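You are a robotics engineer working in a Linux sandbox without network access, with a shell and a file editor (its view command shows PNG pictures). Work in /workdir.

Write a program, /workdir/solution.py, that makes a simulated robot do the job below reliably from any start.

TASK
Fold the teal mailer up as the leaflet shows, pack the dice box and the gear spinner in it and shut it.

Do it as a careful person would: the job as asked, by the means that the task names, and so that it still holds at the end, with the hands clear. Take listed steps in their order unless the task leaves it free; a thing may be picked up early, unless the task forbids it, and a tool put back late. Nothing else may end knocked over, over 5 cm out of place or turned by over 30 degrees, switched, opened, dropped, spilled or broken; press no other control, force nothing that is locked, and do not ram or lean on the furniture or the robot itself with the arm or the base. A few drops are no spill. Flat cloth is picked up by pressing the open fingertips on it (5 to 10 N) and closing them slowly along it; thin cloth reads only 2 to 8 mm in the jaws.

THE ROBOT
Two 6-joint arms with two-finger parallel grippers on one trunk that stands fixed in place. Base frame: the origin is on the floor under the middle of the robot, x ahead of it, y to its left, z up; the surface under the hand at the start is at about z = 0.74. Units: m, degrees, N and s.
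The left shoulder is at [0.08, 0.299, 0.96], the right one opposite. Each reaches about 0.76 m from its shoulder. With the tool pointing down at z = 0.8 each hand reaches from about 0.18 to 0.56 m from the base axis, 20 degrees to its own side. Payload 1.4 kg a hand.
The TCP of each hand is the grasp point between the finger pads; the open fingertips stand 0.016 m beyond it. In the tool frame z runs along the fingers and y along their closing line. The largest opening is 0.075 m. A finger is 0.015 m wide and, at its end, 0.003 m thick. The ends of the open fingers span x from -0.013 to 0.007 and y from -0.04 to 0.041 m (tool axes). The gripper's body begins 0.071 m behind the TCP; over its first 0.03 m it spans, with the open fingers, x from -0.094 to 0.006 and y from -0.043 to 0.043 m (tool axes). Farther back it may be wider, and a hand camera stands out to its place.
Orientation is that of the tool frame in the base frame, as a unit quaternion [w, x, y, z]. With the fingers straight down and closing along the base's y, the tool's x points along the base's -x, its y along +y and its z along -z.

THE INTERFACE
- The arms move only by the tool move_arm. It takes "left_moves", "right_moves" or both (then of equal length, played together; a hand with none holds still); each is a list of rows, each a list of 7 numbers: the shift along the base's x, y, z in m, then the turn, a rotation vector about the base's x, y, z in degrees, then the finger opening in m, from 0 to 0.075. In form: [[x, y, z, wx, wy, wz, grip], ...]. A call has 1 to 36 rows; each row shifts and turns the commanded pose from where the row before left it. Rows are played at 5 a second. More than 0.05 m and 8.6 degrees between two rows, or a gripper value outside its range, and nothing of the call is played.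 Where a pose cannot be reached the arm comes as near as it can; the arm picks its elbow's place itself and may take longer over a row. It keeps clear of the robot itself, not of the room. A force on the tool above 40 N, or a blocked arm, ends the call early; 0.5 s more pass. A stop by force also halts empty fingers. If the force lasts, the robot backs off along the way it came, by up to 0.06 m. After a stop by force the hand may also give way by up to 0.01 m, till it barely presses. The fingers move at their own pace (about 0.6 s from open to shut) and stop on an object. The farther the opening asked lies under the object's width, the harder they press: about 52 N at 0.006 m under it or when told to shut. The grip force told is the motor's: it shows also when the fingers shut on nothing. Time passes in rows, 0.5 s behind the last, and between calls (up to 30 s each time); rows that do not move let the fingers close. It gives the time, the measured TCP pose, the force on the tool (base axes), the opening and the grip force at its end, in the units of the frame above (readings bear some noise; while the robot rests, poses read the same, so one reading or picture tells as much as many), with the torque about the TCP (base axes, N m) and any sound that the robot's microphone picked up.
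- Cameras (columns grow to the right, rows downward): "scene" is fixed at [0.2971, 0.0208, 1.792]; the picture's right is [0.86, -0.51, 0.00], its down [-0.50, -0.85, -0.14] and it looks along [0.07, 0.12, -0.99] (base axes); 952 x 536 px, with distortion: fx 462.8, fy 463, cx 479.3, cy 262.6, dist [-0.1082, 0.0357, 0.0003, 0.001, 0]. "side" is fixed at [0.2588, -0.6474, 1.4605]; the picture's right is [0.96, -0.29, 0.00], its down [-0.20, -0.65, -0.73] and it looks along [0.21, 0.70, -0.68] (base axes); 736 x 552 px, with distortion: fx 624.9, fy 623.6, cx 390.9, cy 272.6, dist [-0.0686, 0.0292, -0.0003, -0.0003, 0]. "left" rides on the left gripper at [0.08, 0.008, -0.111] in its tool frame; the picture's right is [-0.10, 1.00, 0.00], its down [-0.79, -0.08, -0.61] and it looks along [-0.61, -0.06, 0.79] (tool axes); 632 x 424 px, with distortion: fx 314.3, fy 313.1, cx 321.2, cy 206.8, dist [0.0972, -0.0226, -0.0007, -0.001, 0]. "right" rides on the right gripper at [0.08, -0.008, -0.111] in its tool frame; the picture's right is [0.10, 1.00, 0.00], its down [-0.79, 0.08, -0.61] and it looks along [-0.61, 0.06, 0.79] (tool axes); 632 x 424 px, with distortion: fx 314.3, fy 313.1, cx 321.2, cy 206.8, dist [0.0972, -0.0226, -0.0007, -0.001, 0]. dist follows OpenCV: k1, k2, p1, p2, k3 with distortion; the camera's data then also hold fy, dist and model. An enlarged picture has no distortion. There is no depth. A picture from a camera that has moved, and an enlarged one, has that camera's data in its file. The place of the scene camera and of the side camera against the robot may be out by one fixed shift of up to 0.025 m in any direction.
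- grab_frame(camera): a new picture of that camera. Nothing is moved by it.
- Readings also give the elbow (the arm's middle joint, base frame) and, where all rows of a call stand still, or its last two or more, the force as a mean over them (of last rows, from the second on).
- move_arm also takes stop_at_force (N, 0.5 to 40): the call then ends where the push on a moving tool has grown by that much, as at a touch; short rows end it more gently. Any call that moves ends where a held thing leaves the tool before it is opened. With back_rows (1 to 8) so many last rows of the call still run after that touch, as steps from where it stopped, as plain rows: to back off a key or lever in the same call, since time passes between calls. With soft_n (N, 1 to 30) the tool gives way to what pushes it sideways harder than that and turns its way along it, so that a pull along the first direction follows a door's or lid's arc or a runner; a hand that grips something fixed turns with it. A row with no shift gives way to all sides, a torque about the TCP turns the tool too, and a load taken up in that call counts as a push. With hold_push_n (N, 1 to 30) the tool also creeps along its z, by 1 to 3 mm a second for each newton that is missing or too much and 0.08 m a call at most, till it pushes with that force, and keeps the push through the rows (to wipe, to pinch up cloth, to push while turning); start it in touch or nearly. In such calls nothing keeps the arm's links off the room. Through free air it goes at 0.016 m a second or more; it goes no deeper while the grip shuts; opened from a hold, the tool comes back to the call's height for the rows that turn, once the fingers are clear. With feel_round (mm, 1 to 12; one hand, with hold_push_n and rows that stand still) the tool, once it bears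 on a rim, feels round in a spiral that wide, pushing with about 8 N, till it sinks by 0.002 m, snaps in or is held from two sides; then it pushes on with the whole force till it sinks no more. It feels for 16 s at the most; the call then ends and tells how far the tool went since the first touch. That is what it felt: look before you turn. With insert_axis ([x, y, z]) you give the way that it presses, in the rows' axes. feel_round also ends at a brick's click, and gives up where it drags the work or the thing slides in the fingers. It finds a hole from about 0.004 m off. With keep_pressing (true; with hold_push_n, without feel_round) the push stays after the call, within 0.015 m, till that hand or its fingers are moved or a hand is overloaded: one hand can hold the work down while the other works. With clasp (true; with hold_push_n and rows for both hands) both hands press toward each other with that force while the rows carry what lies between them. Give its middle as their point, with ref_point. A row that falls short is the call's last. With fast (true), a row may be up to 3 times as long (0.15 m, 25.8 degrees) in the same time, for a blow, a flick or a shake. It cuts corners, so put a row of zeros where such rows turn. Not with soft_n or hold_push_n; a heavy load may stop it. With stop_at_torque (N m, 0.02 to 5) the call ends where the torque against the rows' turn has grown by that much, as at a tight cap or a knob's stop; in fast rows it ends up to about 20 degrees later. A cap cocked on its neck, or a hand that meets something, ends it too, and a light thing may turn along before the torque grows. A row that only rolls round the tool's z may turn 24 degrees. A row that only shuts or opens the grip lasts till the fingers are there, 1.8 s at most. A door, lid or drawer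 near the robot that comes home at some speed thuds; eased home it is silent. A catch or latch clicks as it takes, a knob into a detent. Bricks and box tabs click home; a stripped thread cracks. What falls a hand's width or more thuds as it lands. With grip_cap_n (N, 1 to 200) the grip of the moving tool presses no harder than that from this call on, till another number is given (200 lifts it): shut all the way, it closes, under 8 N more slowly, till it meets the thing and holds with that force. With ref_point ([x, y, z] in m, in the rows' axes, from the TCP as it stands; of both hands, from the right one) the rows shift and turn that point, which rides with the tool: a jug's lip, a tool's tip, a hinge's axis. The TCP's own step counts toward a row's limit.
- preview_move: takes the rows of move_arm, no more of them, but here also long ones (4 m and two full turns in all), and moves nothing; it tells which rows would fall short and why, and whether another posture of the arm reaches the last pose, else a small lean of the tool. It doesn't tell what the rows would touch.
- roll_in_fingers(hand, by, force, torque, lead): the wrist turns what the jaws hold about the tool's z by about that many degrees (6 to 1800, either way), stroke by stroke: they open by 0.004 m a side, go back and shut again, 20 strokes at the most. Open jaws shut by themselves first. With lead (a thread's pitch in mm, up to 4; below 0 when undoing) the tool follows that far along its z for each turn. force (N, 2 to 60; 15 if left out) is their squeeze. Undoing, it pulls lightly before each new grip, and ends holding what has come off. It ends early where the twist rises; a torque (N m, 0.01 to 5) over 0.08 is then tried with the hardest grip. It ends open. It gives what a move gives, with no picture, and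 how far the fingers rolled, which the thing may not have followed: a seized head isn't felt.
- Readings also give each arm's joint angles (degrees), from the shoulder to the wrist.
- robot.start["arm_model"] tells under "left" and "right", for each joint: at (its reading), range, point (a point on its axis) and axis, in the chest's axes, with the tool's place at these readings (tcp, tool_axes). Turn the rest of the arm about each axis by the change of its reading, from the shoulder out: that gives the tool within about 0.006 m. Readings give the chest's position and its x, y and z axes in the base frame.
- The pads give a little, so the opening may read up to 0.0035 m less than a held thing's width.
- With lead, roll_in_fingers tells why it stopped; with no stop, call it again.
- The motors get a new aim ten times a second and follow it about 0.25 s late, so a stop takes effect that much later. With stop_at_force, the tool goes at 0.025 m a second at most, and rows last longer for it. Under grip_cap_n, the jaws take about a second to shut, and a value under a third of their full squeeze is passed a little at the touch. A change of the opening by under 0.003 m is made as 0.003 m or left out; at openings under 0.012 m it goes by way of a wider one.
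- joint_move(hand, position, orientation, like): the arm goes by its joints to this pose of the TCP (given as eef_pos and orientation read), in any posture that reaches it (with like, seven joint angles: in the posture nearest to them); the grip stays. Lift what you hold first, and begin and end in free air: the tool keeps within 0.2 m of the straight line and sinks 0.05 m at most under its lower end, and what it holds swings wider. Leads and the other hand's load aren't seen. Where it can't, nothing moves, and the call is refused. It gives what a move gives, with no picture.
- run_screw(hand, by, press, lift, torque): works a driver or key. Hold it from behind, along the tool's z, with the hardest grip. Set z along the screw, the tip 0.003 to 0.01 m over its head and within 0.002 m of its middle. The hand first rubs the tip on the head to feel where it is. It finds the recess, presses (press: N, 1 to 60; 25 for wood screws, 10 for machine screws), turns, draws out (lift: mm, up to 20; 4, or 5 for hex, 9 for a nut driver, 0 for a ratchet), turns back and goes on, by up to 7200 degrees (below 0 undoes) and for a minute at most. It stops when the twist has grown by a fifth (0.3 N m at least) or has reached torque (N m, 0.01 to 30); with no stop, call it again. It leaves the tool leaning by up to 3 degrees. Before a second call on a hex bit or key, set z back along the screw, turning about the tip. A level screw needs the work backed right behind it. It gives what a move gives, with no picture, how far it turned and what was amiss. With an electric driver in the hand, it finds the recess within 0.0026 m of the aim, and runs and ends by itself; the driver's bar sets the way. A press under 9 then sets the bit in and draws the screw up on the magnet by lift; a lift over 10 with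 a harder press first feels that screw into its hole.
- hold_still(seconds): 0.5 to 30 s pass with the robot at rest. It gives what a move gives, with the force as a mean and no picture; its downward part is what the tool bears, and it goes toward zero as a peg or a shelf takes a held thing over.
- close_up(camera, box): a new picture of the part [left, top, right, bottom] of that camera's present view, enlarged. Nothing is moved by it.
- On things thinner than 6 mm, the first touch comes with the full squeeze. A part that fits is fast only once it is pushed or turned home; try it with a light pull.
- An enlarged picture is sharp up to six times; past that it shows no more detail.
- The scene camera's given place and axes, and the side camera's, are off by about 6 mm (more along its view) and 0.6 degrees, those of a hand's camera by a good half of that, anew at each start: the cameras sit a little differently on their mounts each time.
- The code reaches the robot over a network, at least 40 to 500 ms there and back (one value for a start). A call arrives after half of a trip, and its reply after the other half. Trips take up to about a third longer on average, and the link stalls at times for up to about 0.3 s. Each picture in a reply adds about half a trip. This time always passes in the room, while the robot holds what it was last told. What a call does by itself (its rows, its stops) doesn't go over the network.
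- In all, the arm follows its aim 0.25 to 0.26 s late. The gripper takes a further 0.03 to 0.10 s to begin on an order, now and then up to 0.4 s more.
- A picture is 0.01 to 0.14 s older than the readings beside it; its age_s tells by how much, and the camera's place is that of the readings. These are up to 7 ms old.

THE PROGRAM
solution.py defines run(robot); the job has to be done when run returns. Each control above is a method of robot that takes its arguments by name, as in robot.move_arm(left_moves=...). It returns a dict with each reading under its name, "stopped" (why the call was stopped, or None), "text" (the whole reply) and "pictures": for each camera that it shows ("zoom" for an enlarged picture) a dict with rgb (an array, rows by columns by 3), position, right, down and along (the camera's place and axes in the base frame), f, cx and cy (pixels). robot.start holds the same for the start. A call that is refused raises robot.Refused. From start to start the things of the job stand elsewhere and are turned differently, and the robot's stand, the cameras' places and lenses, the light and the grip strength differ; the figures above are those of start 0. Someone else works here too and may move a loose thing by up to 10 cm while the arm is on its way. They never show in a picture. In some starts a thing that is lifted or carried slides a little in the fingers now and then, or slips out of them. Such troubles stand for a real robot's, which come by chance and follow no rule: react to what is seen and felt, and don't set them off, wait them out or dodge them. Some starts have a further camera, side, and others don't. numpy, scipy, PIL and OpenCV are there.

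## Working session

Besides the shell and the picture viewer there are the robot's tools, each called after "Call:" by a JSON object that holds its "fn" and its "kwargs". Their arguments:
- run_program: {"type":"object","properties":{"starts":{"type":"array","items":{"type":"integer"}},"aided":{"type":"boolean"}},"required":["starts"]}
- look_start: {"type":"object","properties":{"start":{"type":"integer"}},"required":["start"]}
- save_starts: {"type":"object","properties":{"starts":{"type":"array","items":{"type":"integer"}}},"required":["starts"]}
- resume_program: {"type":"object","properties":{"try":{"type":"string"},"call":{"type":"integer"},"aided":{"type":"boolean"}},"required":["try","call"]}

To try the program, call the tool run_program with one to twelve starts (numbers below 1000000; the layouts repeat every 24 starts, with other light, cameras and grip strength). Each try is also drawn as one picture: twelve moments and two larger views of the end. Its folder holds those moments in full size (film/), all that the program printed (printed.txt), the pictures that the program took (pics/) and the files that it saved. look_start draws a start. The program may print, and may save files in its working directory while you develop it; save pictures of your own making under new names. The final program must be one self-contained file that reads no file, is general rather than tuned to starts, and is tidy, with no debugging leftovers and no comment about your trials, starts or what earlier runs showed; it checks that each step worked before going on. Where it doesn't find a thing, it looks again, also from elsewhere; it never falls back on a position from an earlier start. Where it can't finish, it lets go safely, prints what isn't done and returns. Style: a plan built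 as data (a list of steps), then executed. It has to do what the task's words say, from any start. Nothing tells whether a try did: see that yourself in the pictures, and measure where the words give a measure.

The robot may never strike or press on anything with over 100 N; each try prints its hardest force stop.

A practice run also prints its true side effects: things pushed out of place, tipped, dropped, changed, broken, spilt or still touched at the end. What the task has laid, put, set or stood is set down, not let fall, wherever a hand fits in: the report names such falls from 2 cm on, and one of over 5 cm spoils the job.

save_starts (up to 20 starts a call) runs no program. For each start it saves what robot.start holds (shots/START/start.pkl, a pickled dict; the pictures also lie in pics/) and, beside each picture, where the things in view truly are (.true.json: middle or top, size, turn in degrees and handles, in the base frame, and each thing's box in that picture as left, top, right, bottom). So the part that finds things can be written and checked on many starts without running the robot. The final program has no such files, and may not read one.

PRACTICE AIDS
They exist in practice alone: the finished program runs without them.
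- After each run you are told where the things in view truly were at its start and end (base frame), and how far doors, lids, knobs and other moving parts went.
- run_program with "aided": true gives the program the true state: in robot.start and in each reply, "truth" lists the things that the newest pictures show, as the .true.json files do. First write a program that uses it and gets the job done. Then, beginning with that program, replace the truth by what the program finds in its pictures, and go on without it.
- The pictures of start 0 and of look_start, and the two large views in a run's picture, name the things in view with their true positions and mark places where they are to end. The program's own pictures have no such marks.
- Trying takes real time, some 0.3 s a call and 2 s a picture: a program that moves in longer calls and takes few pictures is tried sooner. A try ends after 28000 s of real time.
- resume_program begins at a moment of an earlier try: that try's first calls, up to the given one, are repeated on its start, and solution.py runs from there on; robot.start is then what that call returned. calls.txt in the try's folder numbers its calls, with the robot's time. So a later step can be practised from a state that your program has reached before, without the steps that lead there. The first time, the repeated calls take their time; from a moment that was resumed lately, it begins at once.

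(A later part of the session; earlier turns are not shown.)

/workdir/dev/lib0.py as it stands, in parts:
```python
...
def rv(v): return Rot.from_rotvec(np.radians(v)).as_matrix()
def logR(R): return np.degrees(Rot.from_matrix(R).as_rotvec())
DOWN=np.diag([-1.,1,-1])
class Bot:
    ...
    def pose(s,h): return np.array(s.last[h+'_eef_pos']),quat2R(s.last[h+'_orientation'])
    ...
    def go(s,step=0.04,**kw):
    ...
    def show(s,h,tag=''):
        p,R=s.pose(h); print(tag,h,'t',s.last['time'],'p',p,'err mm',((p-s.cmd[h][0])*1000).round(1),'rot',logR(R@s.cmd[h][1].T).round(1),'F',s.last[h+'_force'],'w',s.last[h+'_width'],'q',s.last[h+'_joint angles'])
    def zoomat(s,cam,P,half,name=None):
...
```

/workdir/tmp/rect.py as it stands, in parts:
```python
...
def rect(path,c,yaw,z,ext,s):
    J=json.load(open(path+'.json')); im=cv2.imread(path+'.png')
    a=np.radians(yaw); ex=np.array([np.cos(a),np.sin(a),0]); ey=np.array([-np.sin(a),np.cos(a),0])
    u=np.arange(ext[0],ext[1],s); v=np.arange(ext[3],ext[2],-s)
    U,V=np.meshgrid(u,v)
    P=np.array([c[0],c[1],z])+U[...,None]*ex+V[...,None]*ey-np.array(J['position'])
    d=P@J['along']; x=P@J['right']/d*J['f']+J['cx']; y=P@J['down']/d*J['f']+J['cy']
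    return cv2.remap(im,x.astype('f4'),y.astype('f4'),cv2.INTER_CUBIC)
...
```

View /workdir/tmp/a.png

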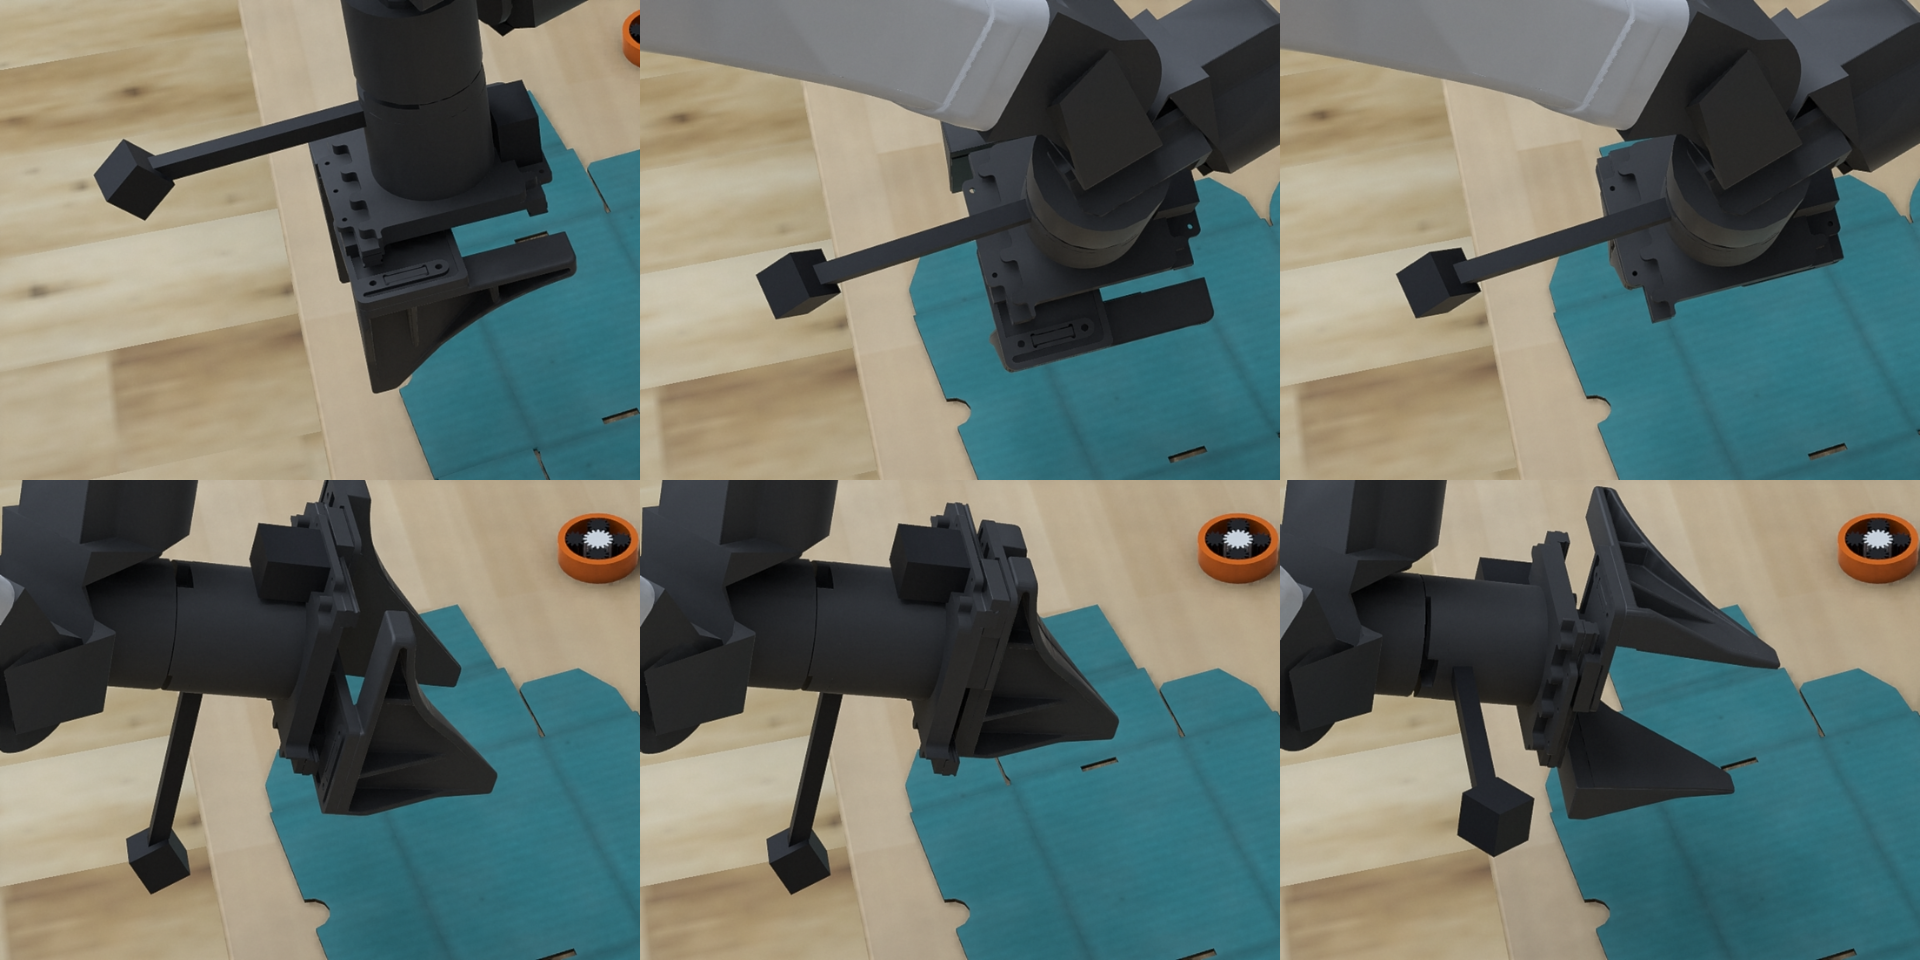

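View /workdir/tmp/b.png

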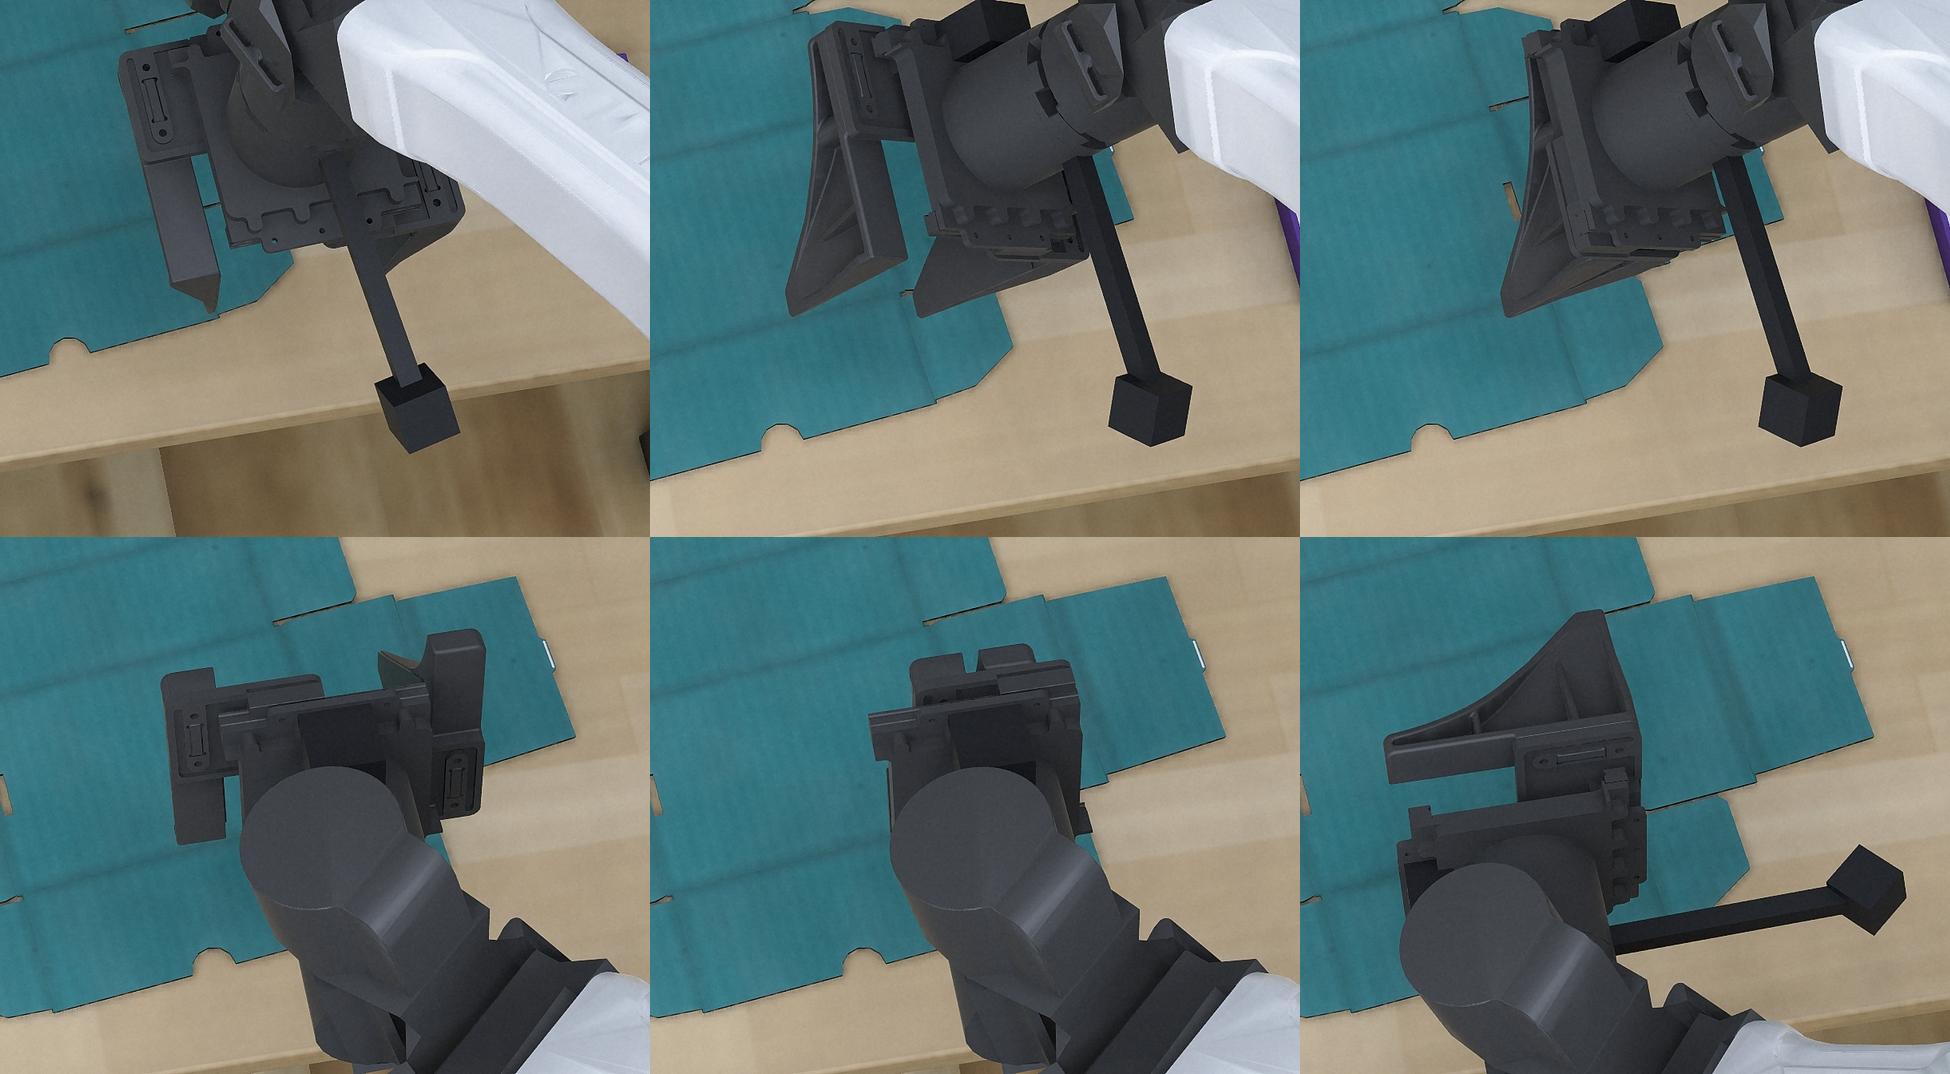

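```bash
cd /workdir; cat > tmp/outl.py <<'E'
import cv2,numpy as np
from scipy.optimize import least_squares
from scipy.spatial import cKDTree
im=cv2.imread('tmp/rect.png').astype(float)
b,g,r=im[...,0],im[...,1],im[...,2]
m=((b+g)/2-r>22).astype('u1')
m=cv2.morphologyEx(m,cv2.MORPH_OPEN,np.ones((3,3)))
cs,_=cv2.findContours(m,cv2.RETR_CCOMP,cv2.CHAIN_APPROX_NONE)
c=max(cs,key=len)[:,0].astype(float)
P=np.c_[c[:,0]*0.25-225, 285-c[:,1]*0.25]
def tf(x,P):
    a=x[2]; R=np.array([[np.cos(a),np.sin(a)],[-np.sin(a),np.cos(a)]]); return (P-[x[0],x[1]])@R.T
def res(x):
    Q=tf([x[0],0,x[1]],P); return cKDTree(Q*[-1,1]).query(Q)[0]
s=least_squares(res,[-2,0.01],loss='soft_l1',f_scale=0.3); print(s.x,np.median(res(s.x)))
Q=tf([s.x[0],0,s.x[1]],P)
e=Q[(np.abs(Q[:,0])>165)&(np.abs(Q[:,0])<200)]; y0=(e[e[:,1]>0,1].mean()+e[e[:,1]<0,1].mean())/2; print(y0)
Q[:,1]-=y0
A=cv2.approxPolyDP((Q*100).astype('i4')[:,None],45,True)[:,0]/100
print([tuple(np.round(a,1).tolist()) for a in A])
for k in cs:
    if 100<len(k)<400:
        q=tf([s.x[0],0,s.x[1]],np.c_[k[:,0,0]*0.25-225,285-k[:,0,1]*0.25])-[0,y0]; print(q.min(0),q.max(0))
E
python3 tmp/outl.py
cat > exp/e2.py <<'E'
def run(robot):
    b=Bot(robot)
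    out={}
    def view(cam,n):
        p,R=b.pose('right'); r=b.zoomat(cam,p-R[:,2]*0.06-R[:,0]*0.02,0.12); out[n]=(r['pictures']['zoom'],p,R,b.last['right_width'])
    C=robot.start['pictures']['scene']['position']
    p=np.array([0.46,-0.12,0.98]); v=C-p; v/=np.linalg.norm(v)
    z=np.array([1.0,0.75,0]); z-=v*(z@v); z/=np.linalg.norm(z)
    b.go(right=([0.36,-0.15,0.95],DOWN,None))
    R=np.c_[-v,np.cross(z,-v),z]
    b.go(right=(p,R,0.075)); b.show('right'); view('scene','x-')
    b.go(right=(p,R,0.0)); b.show('right'); view('scene','x-c')
    R2=R@rv([0,0,90])
    b.go(right=(p,R2,0.0)); b.show('right'); view('scene','y1')
    R2=R@rv([0,0,-90])
    b.go(right=[(p,R,0.0),(p,R2,0.0)]); b.show('right'); view('scene','y2')
    pickle.dump(out,open('out.pkl','wb'))
E
cat dev/lib0.py exp/e2.py > solution.py
```

```text
[-2.10425423  0.01287376] 0.16607791763072915
7.449919719925525
[(52.8, 262.4), (44.8, 264.0), (-43.4, 264.1), (-53.2, 262.5), (-60.7, 257.4), (-65.3, 250.4), (-66.9, 242.4), (-66.8, 210.9), (-67.6, 210.2), (-71.1, 210.2), (-72.4, 209.2), (-72.4, 203.8), (-74.7, 202.3), (-122.7, 185.1), (-122.8, 156.1), (-115.4, 144.8), (-105.6, 132.7), (-97.2, 124.8), (-87.8, 118.7), (-80.8, 115.8), (-72.8, 114.5), (-72.1, 112.7), (-72.9, 111.7), (-78.9, 111.6), (-81.4, 108.8), (-101.7, 107.6), (-125.6, 93.9), (-126.1, 91.7), (-126.0, 58.7), (-122.1, 54.6), (-80.4, 54.3), (-79.9, 52.1), (-83.2, 50.9), (-90.9, 52.7), (-143.1, 52.4), (-143.9, 51.9), (-144.4, 48.2), (-208.0, 45.2), (-208.2, 10.0), (-210.7, 8.3), (-211.0, 7.0), (-210.0, 7.8), (-209.5, 7.2), (-209.4, -6.8), (-210.9, -7.0), (-210.9, -7.7), (-208.2, -10.0), (-207.9, -45.0), (-144.2, -48.3), (-143.5, -52.6), (-141.5, -52.1), (-88.5, -52.6), (-83.5, -51.1), (-80.2, -52.2), (-79.8, -53.9), (-80.8, -54.7), (-122.0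, -54.4), (-125.8, -58.1), (-125.8, -93.6), (-101.2, -107.9), (-81.2, -109.2), (-80.0, -109.7), (-79.7, -111.4), (-11.0, -111.3), (-9.4, -106.3), (-5.1, -101.9), (0.2, -100.4), (5.6, -101.8), (10.1, -106.3), (11.5, -111.4), (80.0, -111.2), (81.0, -109.2), (102.1, -107.8), (126.2, -93.6), (126.2, -58.3), (122.2, -54.5), (80.5, -54.5), (80.0, -53.5), (80.5, -52.2), (83.5, -51.3), (89.5, -52.6), (143.8, -52.6), (143.8, -49.3), (144.6, -48.3), (204.9, -45.6), (208.1, -44.9), (208.3, -10.1), (210.9, -7.9), (210.9, -6.9), (209.6, -6.9), (209.6, 6.8), (210.8, 7.1), (210.8, 7.8), (208.1, 10.4), (208.0, 44.6), (207.5, 45.1), (144.1, 47.9), (143.6, 51.4), (142.6, 52.2), (88.6, 52.4), (83.4, 50.7), (79.9, 51.8), (80.4, 54.3), (121.9, 54.2), (126.0, 58.2), (126.1, 89.9), (125.4, 93.9), (101.1, 107.8), (80.4, 109.0), (78.6, 111.5), (71.9, 112.1), (72.4, 114.4), (82.0, 116.2), (88.7, 119.2), (96.6, 124.3), (105.2, 132.2), (114.3, 143.3), (122.5, 155.7), (122.6, 184.2), (120.6, 186.0), (72.1, 203.4), (71.9, 208.9), (70.4, 210.2), (66.9, 210.2), (66.4, 211.0), (66.6, 240.7), (64.9, 250.2), (59.8, 257.8)]
[-78.64888378 -10.99503869] [-73.35104356  11.05463188]
[ 73.57346025 -10.95518017] [78.88312178 11.0751803 ]
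```

Call:
{"fn": "run_program", "kwargs": {"starts": [12]}}

```text
start 12: the program ran to its end; ended at 14 s after 9 calls; force stops 0; side effects: none; picture: runs/005_start12/film.png
truly, at the start (base frame, m): teal mailer middle [0.489, -0.047, 0.741], turned -84.0 degrees; dice box middle [0.449, -0.359, 0.749], turned 0.0 degrees; teal mailer inside top [0.493, -0.046, 0.743], turned -84.0 degrees; gear spinner middle [0.61, 0.191, 0.748], turned -107.0 degrees; teal mailer left inner wall middle [0.469, 0.133, 0.741], turned to -0.0 degrees (shut 90.0, open 0.0); teal mailer left wall top middle [0.473, 0.1, 0.741], turned to -0.0 degrees (shut 90.0, open 0.0); teal mailer right inner wall middle [0.508, -0.227, 0.741], turned to -0.0 degrees (shut 90.0, open 0.0)
truly, at the end (base frame, m): teal mailer middle [0.489, -0.047, 0.741], turned -84.0 degrees; dice box middle [0.449, -0.359, 0.749], turned 0.0 degrees; teal mailer inside top [0.493, -0.046, 0.743], turned -84.0 degrees; gear spinner middle [0.61, 0.191, 0.748], turned -107.0 degrees; teal mailer right outer wall middle [0.501, -0.16, 0.741], turned to -0.0 degrees (shut 90.0, open 0.0); teal mailer right front ear middle [0.42, -0.158, 0.741], turned to -0.0 degrees (shut 90.0, open 0.0); teal mailer front wall middle [0.408, -0.056, 0.741], turned to 0.0 degrees (shut 90.0, open 0.0); teal mailer right wall top middle [0.505, -0.194, 0.741], turned to -0.0 degrees (shut 90.0, open 0.0); teal mailer right inner wall middle [0.508, -0.227, 0.741], turned to -0.0 degrees (shut 90.0, open 0.0); teal mailer right back ear middle [0.58, -0.14, 0.741], turned to 0.0 degrees (shut 90.0, open 0.0); teal mailer back wall middle [0.57, -0.038, 0.741], turned to -0.0 degrees (shut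 90.0, open 0.0); teal mailer left front ear middle [0.397, 0.046, 0.741], turned to -0.0 degrees (shut 90.0, open 0.0); teal mailer left outer wall middle [0.476, 0.066, 0.741], turned to -0.0 degrees (shut 90.0, open 0.0); teal mailer right lid wing middle [0.661, -0.123, 0.741], turned to 0.0 degrees (shut 90.0, open 0.0); teal mailer left back ear middle [0.558, 0.064, 0.741], turned to 0.0 degrees (shut 90.0, open 0.0); teal mailer lid middle [0.65, -0.029, 0.741], turned to -0.0 degrees (shut 90.0, open 0.0)
truly, parts that move: teal mailer left inner wall turns from 90 (shut) to 0 (open) degrees: -0 at the start, -0 to -0 on the way, -0 at the end; teal mailer left wall top turns from 90 (shut) to 0 (open) degrees: -0 at the start, -0 to -0 on the way, -0 at the end; teal mailer right inner wall turns from 90 (shut) to 0 (open) degrees: -0 at the start, -0 to -0 on the way, -0 at the end; teal mailer right front ear turns from 90 (shut) to 0 (open) degrees: -0 at the start, -0 to -0 on the way, -0 at the end; teal mailer front wall turns from 90 (shut) to 0 (open) degrees: 0 at the start, 0 to 0 on the way, 0 at the end; teal mailer right outer wall turns from 90 (shut) to 0 (open) degrees: -0 at the start, -0 to -0 on the way, -0 at the end; teal mailer right wall top turns from 90 (shut) to 0 (open) degrees: -0 at the start, -0 to -0 on the way, -0 at the end; teal mailer left front ear turns from 90 (shut) to 0 (open) degrees: -0 at the start, -0 to -0 on the way, -0 at the end
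 right t 6.5 p [ 0.4585 -0.1203  0.981 ] err mm [-1.5 -0.3  1. ] rot [-0.3  2.1 -0.6] F [-1.4, 0.3, 1.3] w 0.0749 q [17.6, 15.1, 0.0, 153.1, -86.9, 67.9, -16.8]
 right t 8.0 p [ 0.4588 -0.1204  0.9802] err mm [-1.2 -0.4  0.2] rot [-0.2  2.1 -0.6] F [-0.6, 0.1, 1.2] w 0.0 q [17.6, 15.4, 0.0, 153.1, -87.3, 68.0, -16.8]
 right t 10.8 p [ 0.4591 -0.1199  0.9824] err mm [-0.9  0.1  2.4] rot [-17.8 -12.9  -2.4] F [-2.3, 0.4, 1.5] w 0.0 q [8.5, 21.4, 0.0, 147.0, -87.7, 57.1, 51.6]
 right t 13.9 p [ 0.4619 -0.1196  0.9888] err mm [1.9 0.4 8.8] rot [54.1 46.7 10.1] F [0.7, -0.2, 1.4] w 0.0 q [20.6, 15.3, 0.0, 153.3, -87.6, 71.8, -36.0]
```

```bash
cd /workdir; cat > tmp/gv.py <<'E'
import pickle,cv2,numpy as np,sys
o=pickle.load(open(sys.argv[1],'rb'))
ims=[]
for n,(c,p,R,w) in o.items():
    # rectify on tool plane
    for plane in (['x'] if n[0]=='x' else ['y']):
        s=0.0003
        u=np.arange(-0.11,0.11,s); v=np.arange(-0.16,0.04,s); U,V=np.meshgrid(u,v)
        P=p+V[...,None]*R[:,2]+U[...,None]*(R[:,1] if plane=='x' else R[:,0])-c['position']
        d=P@c['along']; x=P@c['right']/d*c['f']+c['cx']; y=P@c['down']/d*c['f']+c['cy']
        im=cv2.remap(c['rgb'][:,:,::-1],x.astype('f4'),y.astype('f4'),cv2.INTER_CUBIC)
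        im=(255*(im/255.)**0.6).astype('u1')
        g=im.copy()
        for a in range(-100,101,20):
            X=int((a/1000+0.11)/s); cv2.line(g,(X,0),(X,999),(0,0,255),1); cv2.putText(im,str(a),(X,12),0,0.45,(0,255,255),1)
        for a in range(-140,40,20):
            Y=int((a/1000+0.16)/s); cv2.line(g,(0,Y),(999,Y),(0,0,255),1); cv2.putText(im,str(a),(0,Y),0,0.45,(0,255,255),1)
        im=cv2.addWeighted(im,0.7,g,0.3,0); cv2.putText(im,n,(20,650),0,1,(0,255,255),2)
        ims.append(im)
cv2.imwrite('tmp/a.png',np.vstack([np.hstack(ims[:2]),np.hstack(ims[2:4])]))
E
python3 tmp/gv.py runs/005_start12/out.pkl
```

```text
(no output)
```

View /workdir/tmp/a.png

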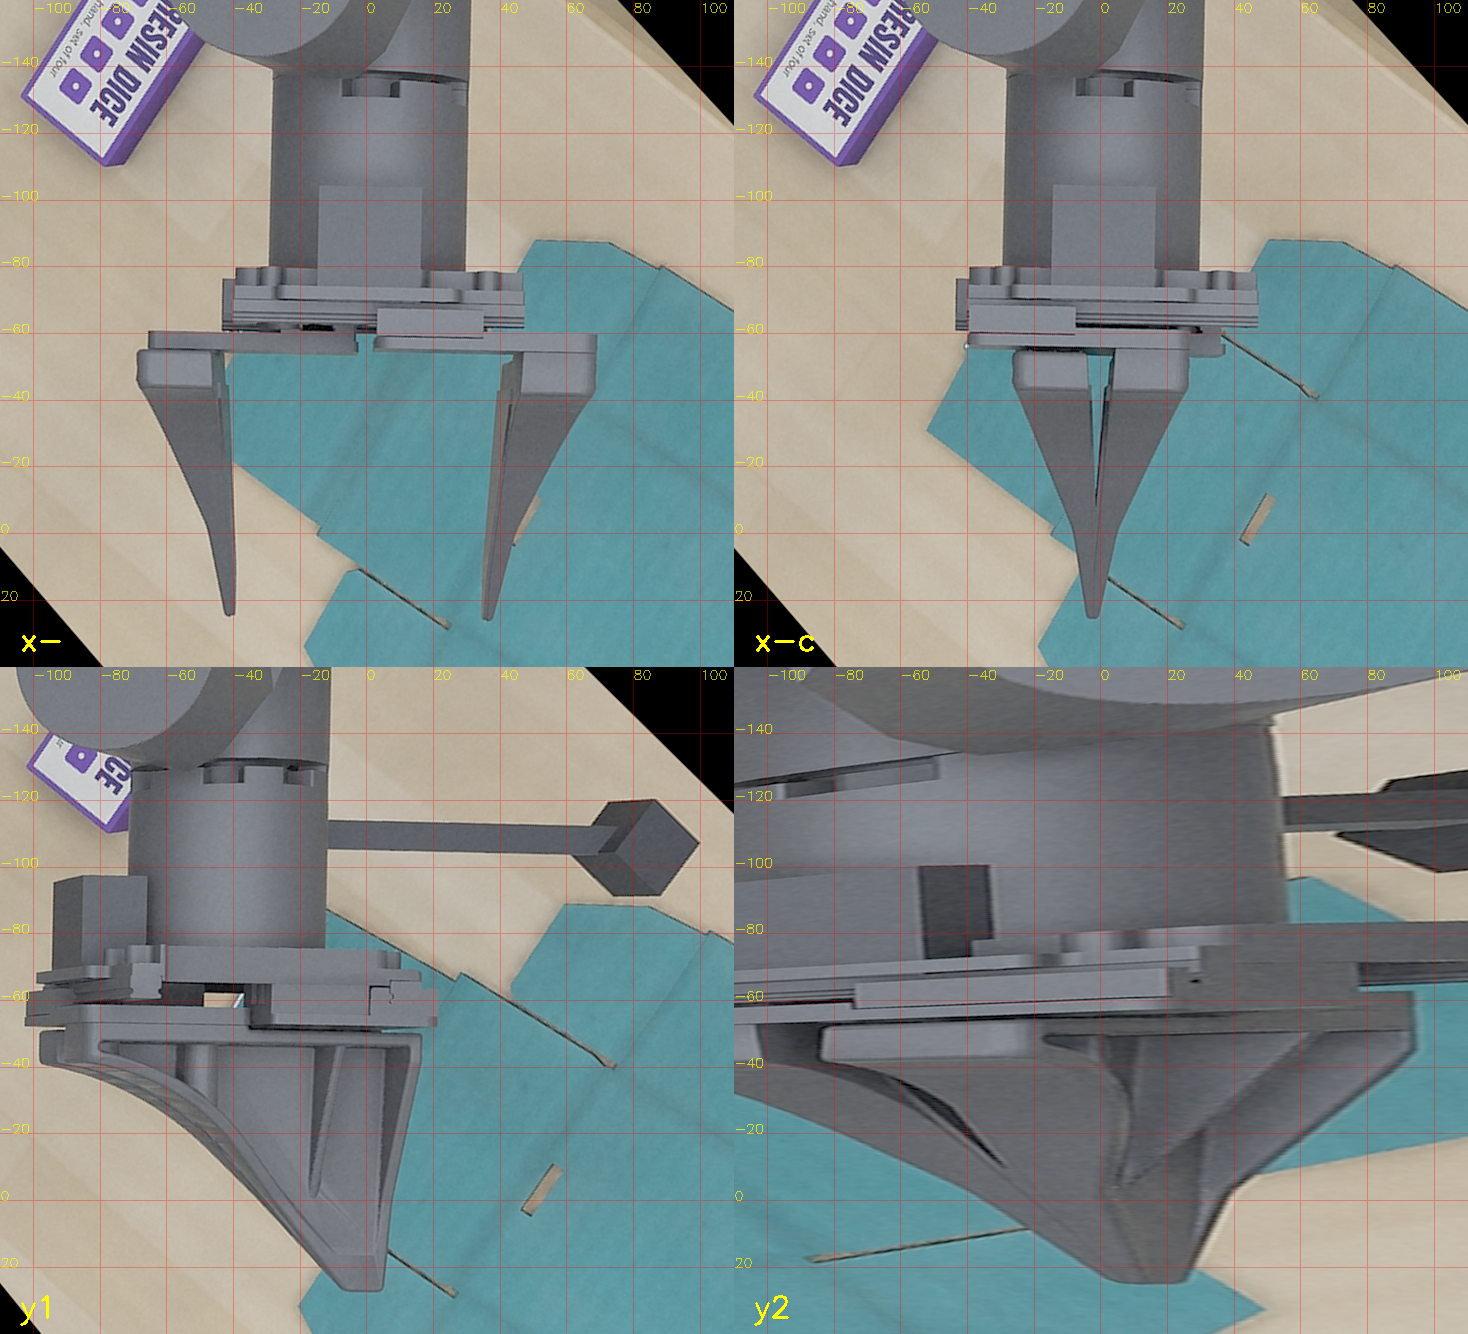

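```bash
cd /workdir
cat > dev/vis0.py <<'E'
import cv2
HALF=[(0,264),(44.8,264),(53,262.4),(60.3,257.6),(65.1,250.3),(66.8,242),(66.8,210.2),(72.1,210.2),(72.1,203.4),(122.6,185.2),(122.6,156),(114.8,144),(105.4,132.4),(96.9,124.5),(88.2,119),(81.4,116),(72.3,114.4),(72.1,111.8),(79.8,111.6),(79.8,109.2),(101.5,107.8),(126,93.7),(126,58.3),(122,54.4),(80,54.4),(80,51.5),(83.2,51),(89,52.5),(143.8,52.5),(144.2,48.2),(208.1,45.2),(208.1,10),(210.9,8),(210.9,-8),(208.1,-10),(208.1,-45.2),(144.2,-48.2),(143.8,-52.5),(89,-52.5),(83.2,-51),(80,-51.5),(80,-54.4),(122,-54.4),(126,-58.3),(126,-93.7),(101.5,-107.8),(79.8,-109.2),(79.8,-111.3),(11.2,-111.3),(9.7,-106.3),(5.4,-101.8),(0,-100.4)]
OUT=np.array(HALF+[(-x,y) for x,y in HALF[-2:0:-1]])/1000
def project(c,P):
    d=np.asarray(P)-c['position']; z=d@c['along']; x=d@c['right']/z; y=d@c['down']/z
    if 'dist' in c:
        k1,k2,p1,p2,k3=c['dist']; r2=np.minimum(x*x+y*y,3); k=1+r2*(k1+r2*(k2+r2*k3))
        x,y=x*k+2*p1*x*y+p2*(r2+2*x*x), y*k+p1*(r2+2*y*y)+2*p2*x*y
    return np.stack([c['cx']+c['f']*x,c['cy']+c.get('fy',c['f'])*y],-1)
def tealness(rgb):
    a=cv2.GaussianBlur(rgb.astype('f4'),(0,0),0.7)
    return ((a[...,1]+a[...,2])/2-a[...,0]), a.mean(2)
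def samp(im,uv):
    return cv2.remap(im,uv[...,0].astype('f4'),uv[...,1].astype('f4'),cv2.INTER_LINEAR,borderValue=np.nan)
def edge_pts():
    P=[];N=[]
    for a,b in zip(OUT,np.roll(OUT,-1,0)):
        L=np.linalg.norm(b-a); t=(b-a)/L
        if L<0.006: continue
        for s in np.linspace(0.002,L-0.002,max(2,int(L/0.004))):
            p=a+t*s
            if 0.078<abs(p[0])<0.128 and 0.05<abs(p[1])<0.056: continue
            if abs(p[0])>0.2085: continue
            P.append([*p,0.0027]); N.append([-t[1],t[0],0])
    return np.array(P),np.array(N)
EP,EN=edge_pts()
def fit_flat(c,R,t,dof=6,ranges=(30,20,12,8,5,3,3)):
    T,Lm=tealness(c['rgb']); TN=T/(Lm+10)
    for rg in ranges:
        P=EP@R.T+t; uv=project(c,P); n=project(c,P+EN@R.T*0.001)-uv
        tg=project(c,P+np.cross(EN,[0,0,1])@R.T*0.001)-uv; n2=np.c_[-tg[:,1],tg[:,0]]; n2*=np.sign((n2*n).sum(1))[:,None]; n=n2/np.linalg.norm(n2,axis=1)[:,None]
        s=np.arange(-rg-3,rg+3.01,0.5); g=uv[:,None]+s[None,:,None]*n[:,None]
        v=samp(T,g); vn=samp(TN,g)
        d=(v[:,4:-8]-v[:,8:-4]); ok=(vn[:,:-12]>0.3)&(vn[:,12:]<-0.08)
        d=np.where(ok&np.isfinite(d),d,-1); k=d.argmax(1); good=(d.max(1)>5)&((P-c['position'])@c['along']>0.03)
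        i=np.arange(len(k)); a=d[i,np.maximum(k-1,0)];b_=d[i,k];e=d[i,np.minimum(k+1,d.shape[1]-1)]
        sub=np.where((a>0)&(e>0),0.5*(a-e)/np.minimum(a-2*b_+e,-1e-3),0)
        off=s[6:-6][k]+0.5*sub
        tgt=uv+off[:,None]*n
        for it in range(4):
            P=EP@R.T+t; uv=project(c,P); r=((tgt-uv)*n).sum(1)
            J=[]
            for j in range(6):
                e=np.zeros(3); e[j%3]=1e-4
                dP=e if j<3 else np.cross(e,P-t)
                J.append(((project(c,P+dP)-uv)*n).sum(1)/1e-4)
            J=np.array(J).T
            if dof==3: J[:,[2,3,4]]=0
            w=good/(1+(r/max(0.5,rg/6))**2)
            x=np.linalg.solve(J.T@(J*w[:,None])+np.diag([1e4]*3+[1e3]*3),J.T@(w*r))
            t=t+x[:3]; R=Rot.from_rotvec(x[3:]).as_matrix()@R
    return R,t,int(good.sum()),float(np.median(np.abs(r[good]))) if good.any() else 9
def truth_pose(truth):
    m=[t for t in truth if t['name']=='teal mailer'][0]
    return rv([0,0,m['yaw']]),np.array([*m['centre'][:2],0.74])
def angles(truth):
    ab=lambda n:''.join(w[0] for w in n.split()[2:])
    return ' '.join(f"{ab(t['name'])}={t['now']:.0f}" for t in truth if 'now' in t and abs(t['now'])>0.4)+' | '+' '.join(f"{t['centre']} {t['yaw']} {t['tilt']}" for t in truth if t['name']=='teal mailer')
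E
cat > tmp/t1.py <<'E'
exec(open('dev/lib0.py').read()); exec(open('dev/vis0.py').read())
for s in range(0,24):
    d=pickle.load(open(f'shots/{s}/start.pkl','rb'))
    R0,t0=truth_pose(json.load(open(f'shots/{s}/pics/000_scene.true.json'))['things'])
    o=f'{s:2d}'
    for cam in ('scene','left','right'):
        c=d['pictures'][cam]
        R,t,n,e=fit_flat(c,R0,t0,3 if cam=='scene' else 6)
        if cam=='scene': o+=f' scene n{n} e{e:.2f} {((t-t0)*1000).round(1)[:2]} {logR(R@R0.T)[2]:.1f}'
        elif n>90:
            p=np.array(d[cam+'_eef_pos']); pt=R0@R.T@(p-t)+t0
            o+=f' | {cam} n{n} e{e:.2f} tcp err {((pt-p)*1000).round(1)} rot {logR(R0@R.T).round(1)}'
    print(o)
E
python3 tmp/t1.py
```

```text
 0 scene n289 e0.51 [13.5 -2.9] 0.0 | left n205 e0.11 tcp err [-2.7  0.9  1.5] rot [-0.   1.  -0.9] | right n269 e0.09 tcp err [ 9.8 -5.3 -6.6] rot [-2.4  0.3  1.8]
 1 scene n343 e0.17 [26.4 -5.4] 0.0 | left n147 e0.08 tcp err [-5.1 -4.1 -3.7] rot [1.8 1.1 0.7] | right n140 e0.08 tcp err [ 2.1  6.9 -2.5] rot [ 0.7 -0.4  1.6]
 2 scene n330 e0.95 [9.9 0.7] -0.2 | left n191 e0.11 tcp err [ 6.9  8.5 -4.6] rot [ 1.8  2.5 -1. ] | right n189 e0.10 tcp err [ 2.6 -2.6 -5.1] rot [-1.3  1.8 -0.6]
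 3 scene n332 e0.75 [0.5 0.3] 0.2 | left n246 e0.09 tcp err [-0.6 -0.3 -8.2] rot [ 0.1 -0.2 -0.3] | right n148 e0.09 tcp err [ 1.4 -0.5 -9.3] rot [ 1.5  1.2 -1.9]
 4 scene n344 e0.45 [-8.8 17.9] -0.4 | left n284 e0.11 tcp err [  7.4   1.  -12.5] rot [1.1 0.3 2.7] | right n116 e0.06 tcp err [6.3 7.9 4. ] rot [ 1.9  0.2 -2. ]
 5 scene n300 e0.25 [9.4 2.5] 0.3 | left n280 e0.09 tcp err [-1.7  0.  -5.1] rot [ 0.8  0.3 -3.2] | right n285 e0.09 tcp err [ 2.5 -6.1 -3.8] rot [-1.7  3.1  0.2]
 6 scene n328 e0.54 [-25.4   2.9] 0.5 | left n232 e0.10 tcp err [ 4.5 -2.4  1.1] rot [ 0.8 -0.9 -4.1] | right n280 e0.09 tcp err [ 6.9 -8.9 -8.5] rot [-2.3  2.7  0.3]
 7 scene n246 e0.47 [-10.7  19.4] -0.0 | left n301 e0.09 tcp err [ 1.7 -2.3 -5. ] rot [ 1.2 -2.   0.5] | right n246 e0.09 tcp err [ 7.1  1.3 -9.3] rot [-1.3 -0.7 -1.9]
 8 scene n274 e0.73 [  7.5 -14.3] 0.2 | left n274 e0.09 tcp err [-3.6  7.4 -2.1] rot [-0.5  2.7 -1.3] | right n307 e0.10 tcp err [-1.9  6.2 -5.3] rot [ 0.5 -1.3 -0. ]
 9 scene n217 e0.46 [11.4  3.9] -0.0 | left n261 e0.07 tcp err [ 4.8  2.5 -7. ] rot [0.6 2.5 0.1] | right n230 e0.08 tcp err [-1.5 16.  -6.5] rot [ 2.2 -4.1  2.8]
10 scene n343 e0.14 [-3.4 22.7] -0.3 | left n123 e0.10 tcp err [ 8.8 -2.2 -9.9] rot [-1.5 -2.5  3.1] | right n137 e0.10 tcp err [ 0.8 13.4  2.7] rot [ 4.   1.3 -4.4]
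11 scene n327 e0.29 [-9.6 -1.2] -0.1 | left n280 e0.13 tcp err [  8.3 -10.2  -5.9] rot [-0.9 -4.2  1.5] | right n296 e0.12 tcp err [  6.7   3.9 -10.6] rot [ 0.6 -1.5 -0.3]
12 scene n342 e0.09 [7.9 3.5] 0.8 | left n149 e0.07 tcp err [ 3.8 -5.7 -1. ] rot [-0.4 -0.  -2.2] | right n106 e0.09 tcp err [ 0.   7.8 -9.3] rot [-1.2  0.7  2.2]
13 scene n312 e0.64 [-2.   8.1] -0.5 | left n99 e0.07 tcp err [  1.9 -10.8  -7.9] rot [-0.2  1.1  1.6] | right n266 e0.09 tcp err [ 5.1 -0.5 -3.4] rot [-3.4  2.1  2.4]
14 scene n338 e0.17 [-4.2 18.3] 0.3 | left n102 e0.09 tcp err [ 4.7 -1.1 -2.7] rot [ 1.3  0.8 -1.9] | right n124 e0.07 tcp err [ 0.8  5.3 -4.3] rot [-0.6 -1.3  0.7]
15 scene n304 e0.88 [-0.8 23.4] -1.1 | right n187 e0.10 tcp err [-3.3  7.6 -4. ] rot [ 1.4 -1.9 -1.4]
16 scene n287 e0.36 [ 12.2 -24.8] -0.1 | left n223 e0.10 tcp err [-1.9 -1.1 -0.3] rot [ 0.  -1.1 -2.2] | right n91 e0.07 tcp err [ 1.9 16.2 -5.5] rot [ 2.1  1.6 -3. ]
17 scene n342 e0.91 [-2.6 21.9] -0.3 | left n161 e0.10 tcp err [  0.8 -15.9  -6.2] rot [-1.1  2.5  0.4] | right n281 e0.10 tcp err [-2.9  1.1 -2.4] rot [0.1 0.3 0.6]
18 scene n345 e1.05 [-8.5 10.5] 0.3 | left n280 e0.11 tcp err [ 0.7 -0.7 -4.4] rot [-0.8 -0.6 -2.8] | right n116 e0.08 tcp err [ 6.7  3.1 -9.2] rot [ 0.4 -0.9 -2.4]
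19 scene n344 e0.34 [-2.  -8.8] -0.6 | right n161 e0.12 tcp err [ 4.8 -3.1 -1.7] rot [-0.7 -3.   0.2]
20 scene n324 e0.12 [18.   5.8] -0.5 | right n187 e0.12 tcp err [-0.1  3.5 -1.8] rot [ 0.9 -1.4  0.4]
21 scene n262 e0.33 [-13.5   2.5] 0.4 | left n151 e0.08 tcp err [ 2.1  0.3 -0.7] rot [ 0.9 -2.2 -0.1] | right n290 e0.12 tcp err [  4.6 -11.7  -5.6] rot [-4.6  1.8  2.1]
22 scene n334 e0.86 [ -2.  -13.9] 0.2 | left n128 e0.09 tcp err [ 7.2 -6.4 -5.2] rot [-0.3  2.4 -0.6] | right n165 e0.16 tcp err [-0.7  3.7 -2. ] rot [-0.1 -1.1  0.9]
23 scene n339 e0.49 [ 16.  -12.5] 0.3 | left n99 e0.09 tcp err [  5.9 -10.6   2.3] rot [-2.2  1.7  2.7] | right n289 e0.10 tcp err [ 5.2 -8.4  1.1] rot [-3.4  2.3  1.9]
```

```bash
cd /workdir; cat > dev/lib1.py <<'E'
LOG=open('log.txt','w')
def log(*a):
    LOG.write(' '.join(str(x) for x in a)+'\n'); LOG.flush()
class B2(Bot):
    def __init__(s,robot):
        super().__init__(robot); s.M={}; s.cams=robot.start['pictures']
        s.R0,s.t0=truth_pose(robot.start['truth']); s.n=0
        for h in('left','right'): s.M[h]=(s.R0,s.t0)
    def look(s,h):
        c=s.r.grab_frame(camera=h)['pictures'][h]; R,t,n,e=fit_flat(c,*s.M[h]); s.M[h]=(R,t)
        log('look',h,n,round(e,2),((t-s.t0)*1000).round(1),logR(R@s.R0.T).round(1))
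    def W(s,h,p,R,tool=(0,0,16)):
        Rm,t=s.M[h]; Rw=Rm@R
        return Rm@np.array(p)/1000+t-Rw@np.array(tool)/1000,Rw
    def at(s,h,tool=(0,0,16),cmd=False):
        p,R=s.cmd[h][:2] if cmd else s.pose(h); Rm,t=s.M[h]; return (Rm.T@(p+R@np.array(tool)/1000-t)*1000).round(1)
    def st(s,h,tag,tool=(0,0,16)):
        p,R=s.pose(h)
        log(tag,h,s.last['time'],'at',s.at(h,tool),'cmd',s.at(h,tool,True),'rot',logR(s.M[h][0].T@R@s.cmd[h][1].T@s.M[h][0]).round(1),'F',(np.array(s.last[h+'_force'])@s.M[h][0]).round(1),'w',s.last[h+'_width'],s.last['stopped'] or '',angles(s.last.get('truth',[])))
    def snap(s,cam,p,half):
        s.n+=1; r=s.zoomat(cam,s.R0@np.array(p)/1000+s.t0,half/1000,f's{s.n:02d}'); log('  snap',s.n,angles(r['truth']))
    def sync(s,h):
        s.cmd[h][0],s.cmd[h][1]=s.pose(h)
def TOOL(yaw,roll=0,pitch=0):
    "tool down; its x (camera side) at yaw degrees in the mailer frame; then tilted about own x / y"
    return rv([0,0,yaw])@np.diag([1.,-1,-1])@rv([roll,0,0])@rv([0,pitch,0])
E
cat > exp/e3.py <<'E'
def run(robot):
    b=B2(robot)
    RL=TOOL(-90); RR=TOOL(-90,-20)
    b.go(left=(*b.W('left',[-45,0,60],RL),0.0), right=(*b.W('right',[222,0,50],RR,(0,-37.5,16)),0.075))
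    b.look('left'); b.look('right')
    F=(0,-37.5,16)
    b.go(left=(*b.W('left',[-45,0,10],RL),0.0), right=(*b.W('right',[218,25,10],RR,F),0.075))
    b.st('left','hover'); b.st('right','hover',F)
    b.look('left'); b.look('right')
    b.st('left','hover'); b.st('right','hover',F)
    b.snap('side',[208,25,10],60)
    for z in (6,4,2,0,-2,-4,-6,-8):
        b.go(left=(*b.W('left',[-45,0,z],RL),0.0)); b.st('left',z)
    for z in (6,4,2,0,-2,-4):
        b.go(right=(*b.W('right',[218,25,z],RR,F),0.075)); b.st('right',z,F)
    b.snap('side',[208,25,10],60)
    for x in (214,210,206,202):
        b.go(right=(*b.W('right',[x,25,-3],RR,F),0.075)); b.st('right',x,F)
    b.snap('side',[208,25,10],60)
    for x,z in ((202,0),(202,3),(202,6),(201,10),(199,15),(195,25),(185,35)):
        b.go(right=(*b.W('right',[x,25,z],RR,F),0.075)); b.st('right',(x,z),F)
        if z in(6,15,35): b.snap('side',[190,25,10],80)
E
cat dev/lib0.py dev/vis0.py dev/lib1.py exp/e3.py > solution.py
cat > mont.py <<'E'
import sys,glob,cv2,numpy as np
d=sorted(glob.glob('runs/*'))[-1] if len(sys.argv)<2 or sys.argv[1]=='-' else glob.glob('runs/'+sys.argv[1]+'*')[0]
fs=sorted(glob.glob(d+'/s[0-9]*.png'))
if len(sys.argv)>2: fs=[f for f in fs if int(f.split('/s')[-1][:-4]) in eval(sys.argv[2])]
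n=len(fs); cols=1 if n==1 else 2 if n<=4 else 3 if n<=9 else 4; w={1:800,2:640,3:500,4:400}[cols]; h=w*3//4
ims=[]
for f in fs:
    im=cv2.imread(f); H,W=im.shape[:2]
    if W>H*4/3: x=int((W-H*4/3)/2); im=im[:,x:W-x]
    im=cv2.resize(im,(w,h),interpolation=cv2.INTER_AREA); im=(255*(im/255.)**0.8).astype('u1'); cv2.putText(im,f.split('/')[-1][:-4],(5,20),0,0.7,(0,0,255),2); ims.append(im)
while len(ims)%cols: ims.append(ims[0]*0)
cv2.imwrite('tmp/a.png',np.vstack([np.hstack(ims[i:i+cols]) for i in range(0,len(ims),cols)])); print(d)
E
```

```text
(no output)
```

Call:
{"fn": "run_program", "kwargs": {"starts": [12], "aided": true}}

```text
start 12: the program ran to its end; ended at 27 s after 37 calls; force stops 0; side effects: order box is still touched; picture: runs/006_start12/film.png
truly, at the start (base frame, m): teal mailer middle [0.489, -0.047, 0.741], turned -84.0 degrees; dice box middle [0.449, -0.359, 0.749], turned 0.0 degrees; teal mailer inside top [0.493, -0.046, 0.743], turned -84.0 degrees; gear spinner middle [0.61, 0.191, 0.748], turned -107.0 degrees; teal mailer left inner wall middle [0.469, 0.133, 0.741], turned to -0.0 degrees (shut 90.0, open 0.0); teal mailer left wall top middle [0.473, 0.1, 0.741], turned to -0.0 degrees (shut 90.0, open 0.0); teal mailer right inner wall middle [0.508, -0.227, 0.741], turned to -0.0 degrees (shut 90.0, open 0.0)
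truly, at the end (base frame, m): teal mailer middle [0.489, -0.047, 0.741], turned -84.0 degrees; dice box middle [0.449, -0.359, 0.749], turned 0.0 degrees; teal mailer inside top [0.493, -0.046, 0.743], turned -84.0 degrees; gear spinner middle [0.61, 0.191, 0.748], turned -107.0 degrees; teal mailer left outer wall middle [0.476, 0.066, 0.741], turned to -0.0 degrees (shut 90.0, open 0.0); teal mailer right inner wall middle [0.508, -0.227, 0.741], turned to 0.0 degrees (shut 90.0, open 0.0); teal mailer right wall top middle [0.505, -0.194, 0.741], turned to 0.0 degrees (shut 90.0, open 0.0); teal mailer left wall top middle [0.473, 0.1, 0.741], turned to 0.0 degrees (shut 90.0, open 0.0); teal mailer left front ear middle [0.397, 0.046, 0.741], turned to -0.0 degrees (shut 90.0, open 0.0); teal mailer right outer wall middle [0.501, -0.16, 0.741], turned to -0.0 degrees (shut 90.0, open 0.0); teal mailer left back ear middle [0.558, 0.064, 0.741], turned to 0.0 degrees (shut 90.0, open 0.0); teal mailer right back ear middle [0.58, -0.14, 0.741], turned to -0.0 degrees (shut 90.0, open 0.0); teal mailer left inner wall middle [0.469, 0.133, 0.741], turned to 0.0 degrees (shut 90.0, open 0.0); teal mailer front wall middle [0.408, -0.056, 0.741], turned to 0.0 degrees (shut 90.0, open 0.0); teal mailer back wall middle [0.57, -0.038, 0.741], turned to -0.0 degrees (shut 90.0, open 0.0); teal mailer right front ear middle [0.42, -0.158, 0.741], turned to -0.0 degrees (shut 90.0, open 0.0)
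truly, parts that move: teal mailer left inner wall turns from 90 (shut) to 0 (open) degrees: -0 at the start, -0 to -0 on the way, 0 at the end; teal mailer left wall top turns from 90 (shut) to 0 (open) degrees: -0 at the start, -0 to -0 on the way, 0 at the end; teal mailer right inner wall turns from 90 (shut) to 0 (open) degrees: -0 at the start, -0 to -0 on the way, 0 at the end; teal mailer left outer wall turns from 90 (shut) to 0 (open) degrees: -0 at the start, -0 to -0 on the way, -0 at the end; teal mailer right wall top turns from 90 (shut) to 0 (open) degrees: -0 at the start, -0 to -0 on the way, 0 at the end; teal mailer left front ear turns from 90 (shut) to 0 (open) degrees: -0 at the start, -0 to -0 on the way, -0 at the end; teal mailer right outer wall turns from 90 (shut) to 0 (open) degrees: -0 at the start, -0 to -0 on the way, -0 at the end; teal mailer left back ear turns from 90 (shut) to 0 (open) degrees: 0 at the start, 0 to 0 on the way, 0 at the end
```

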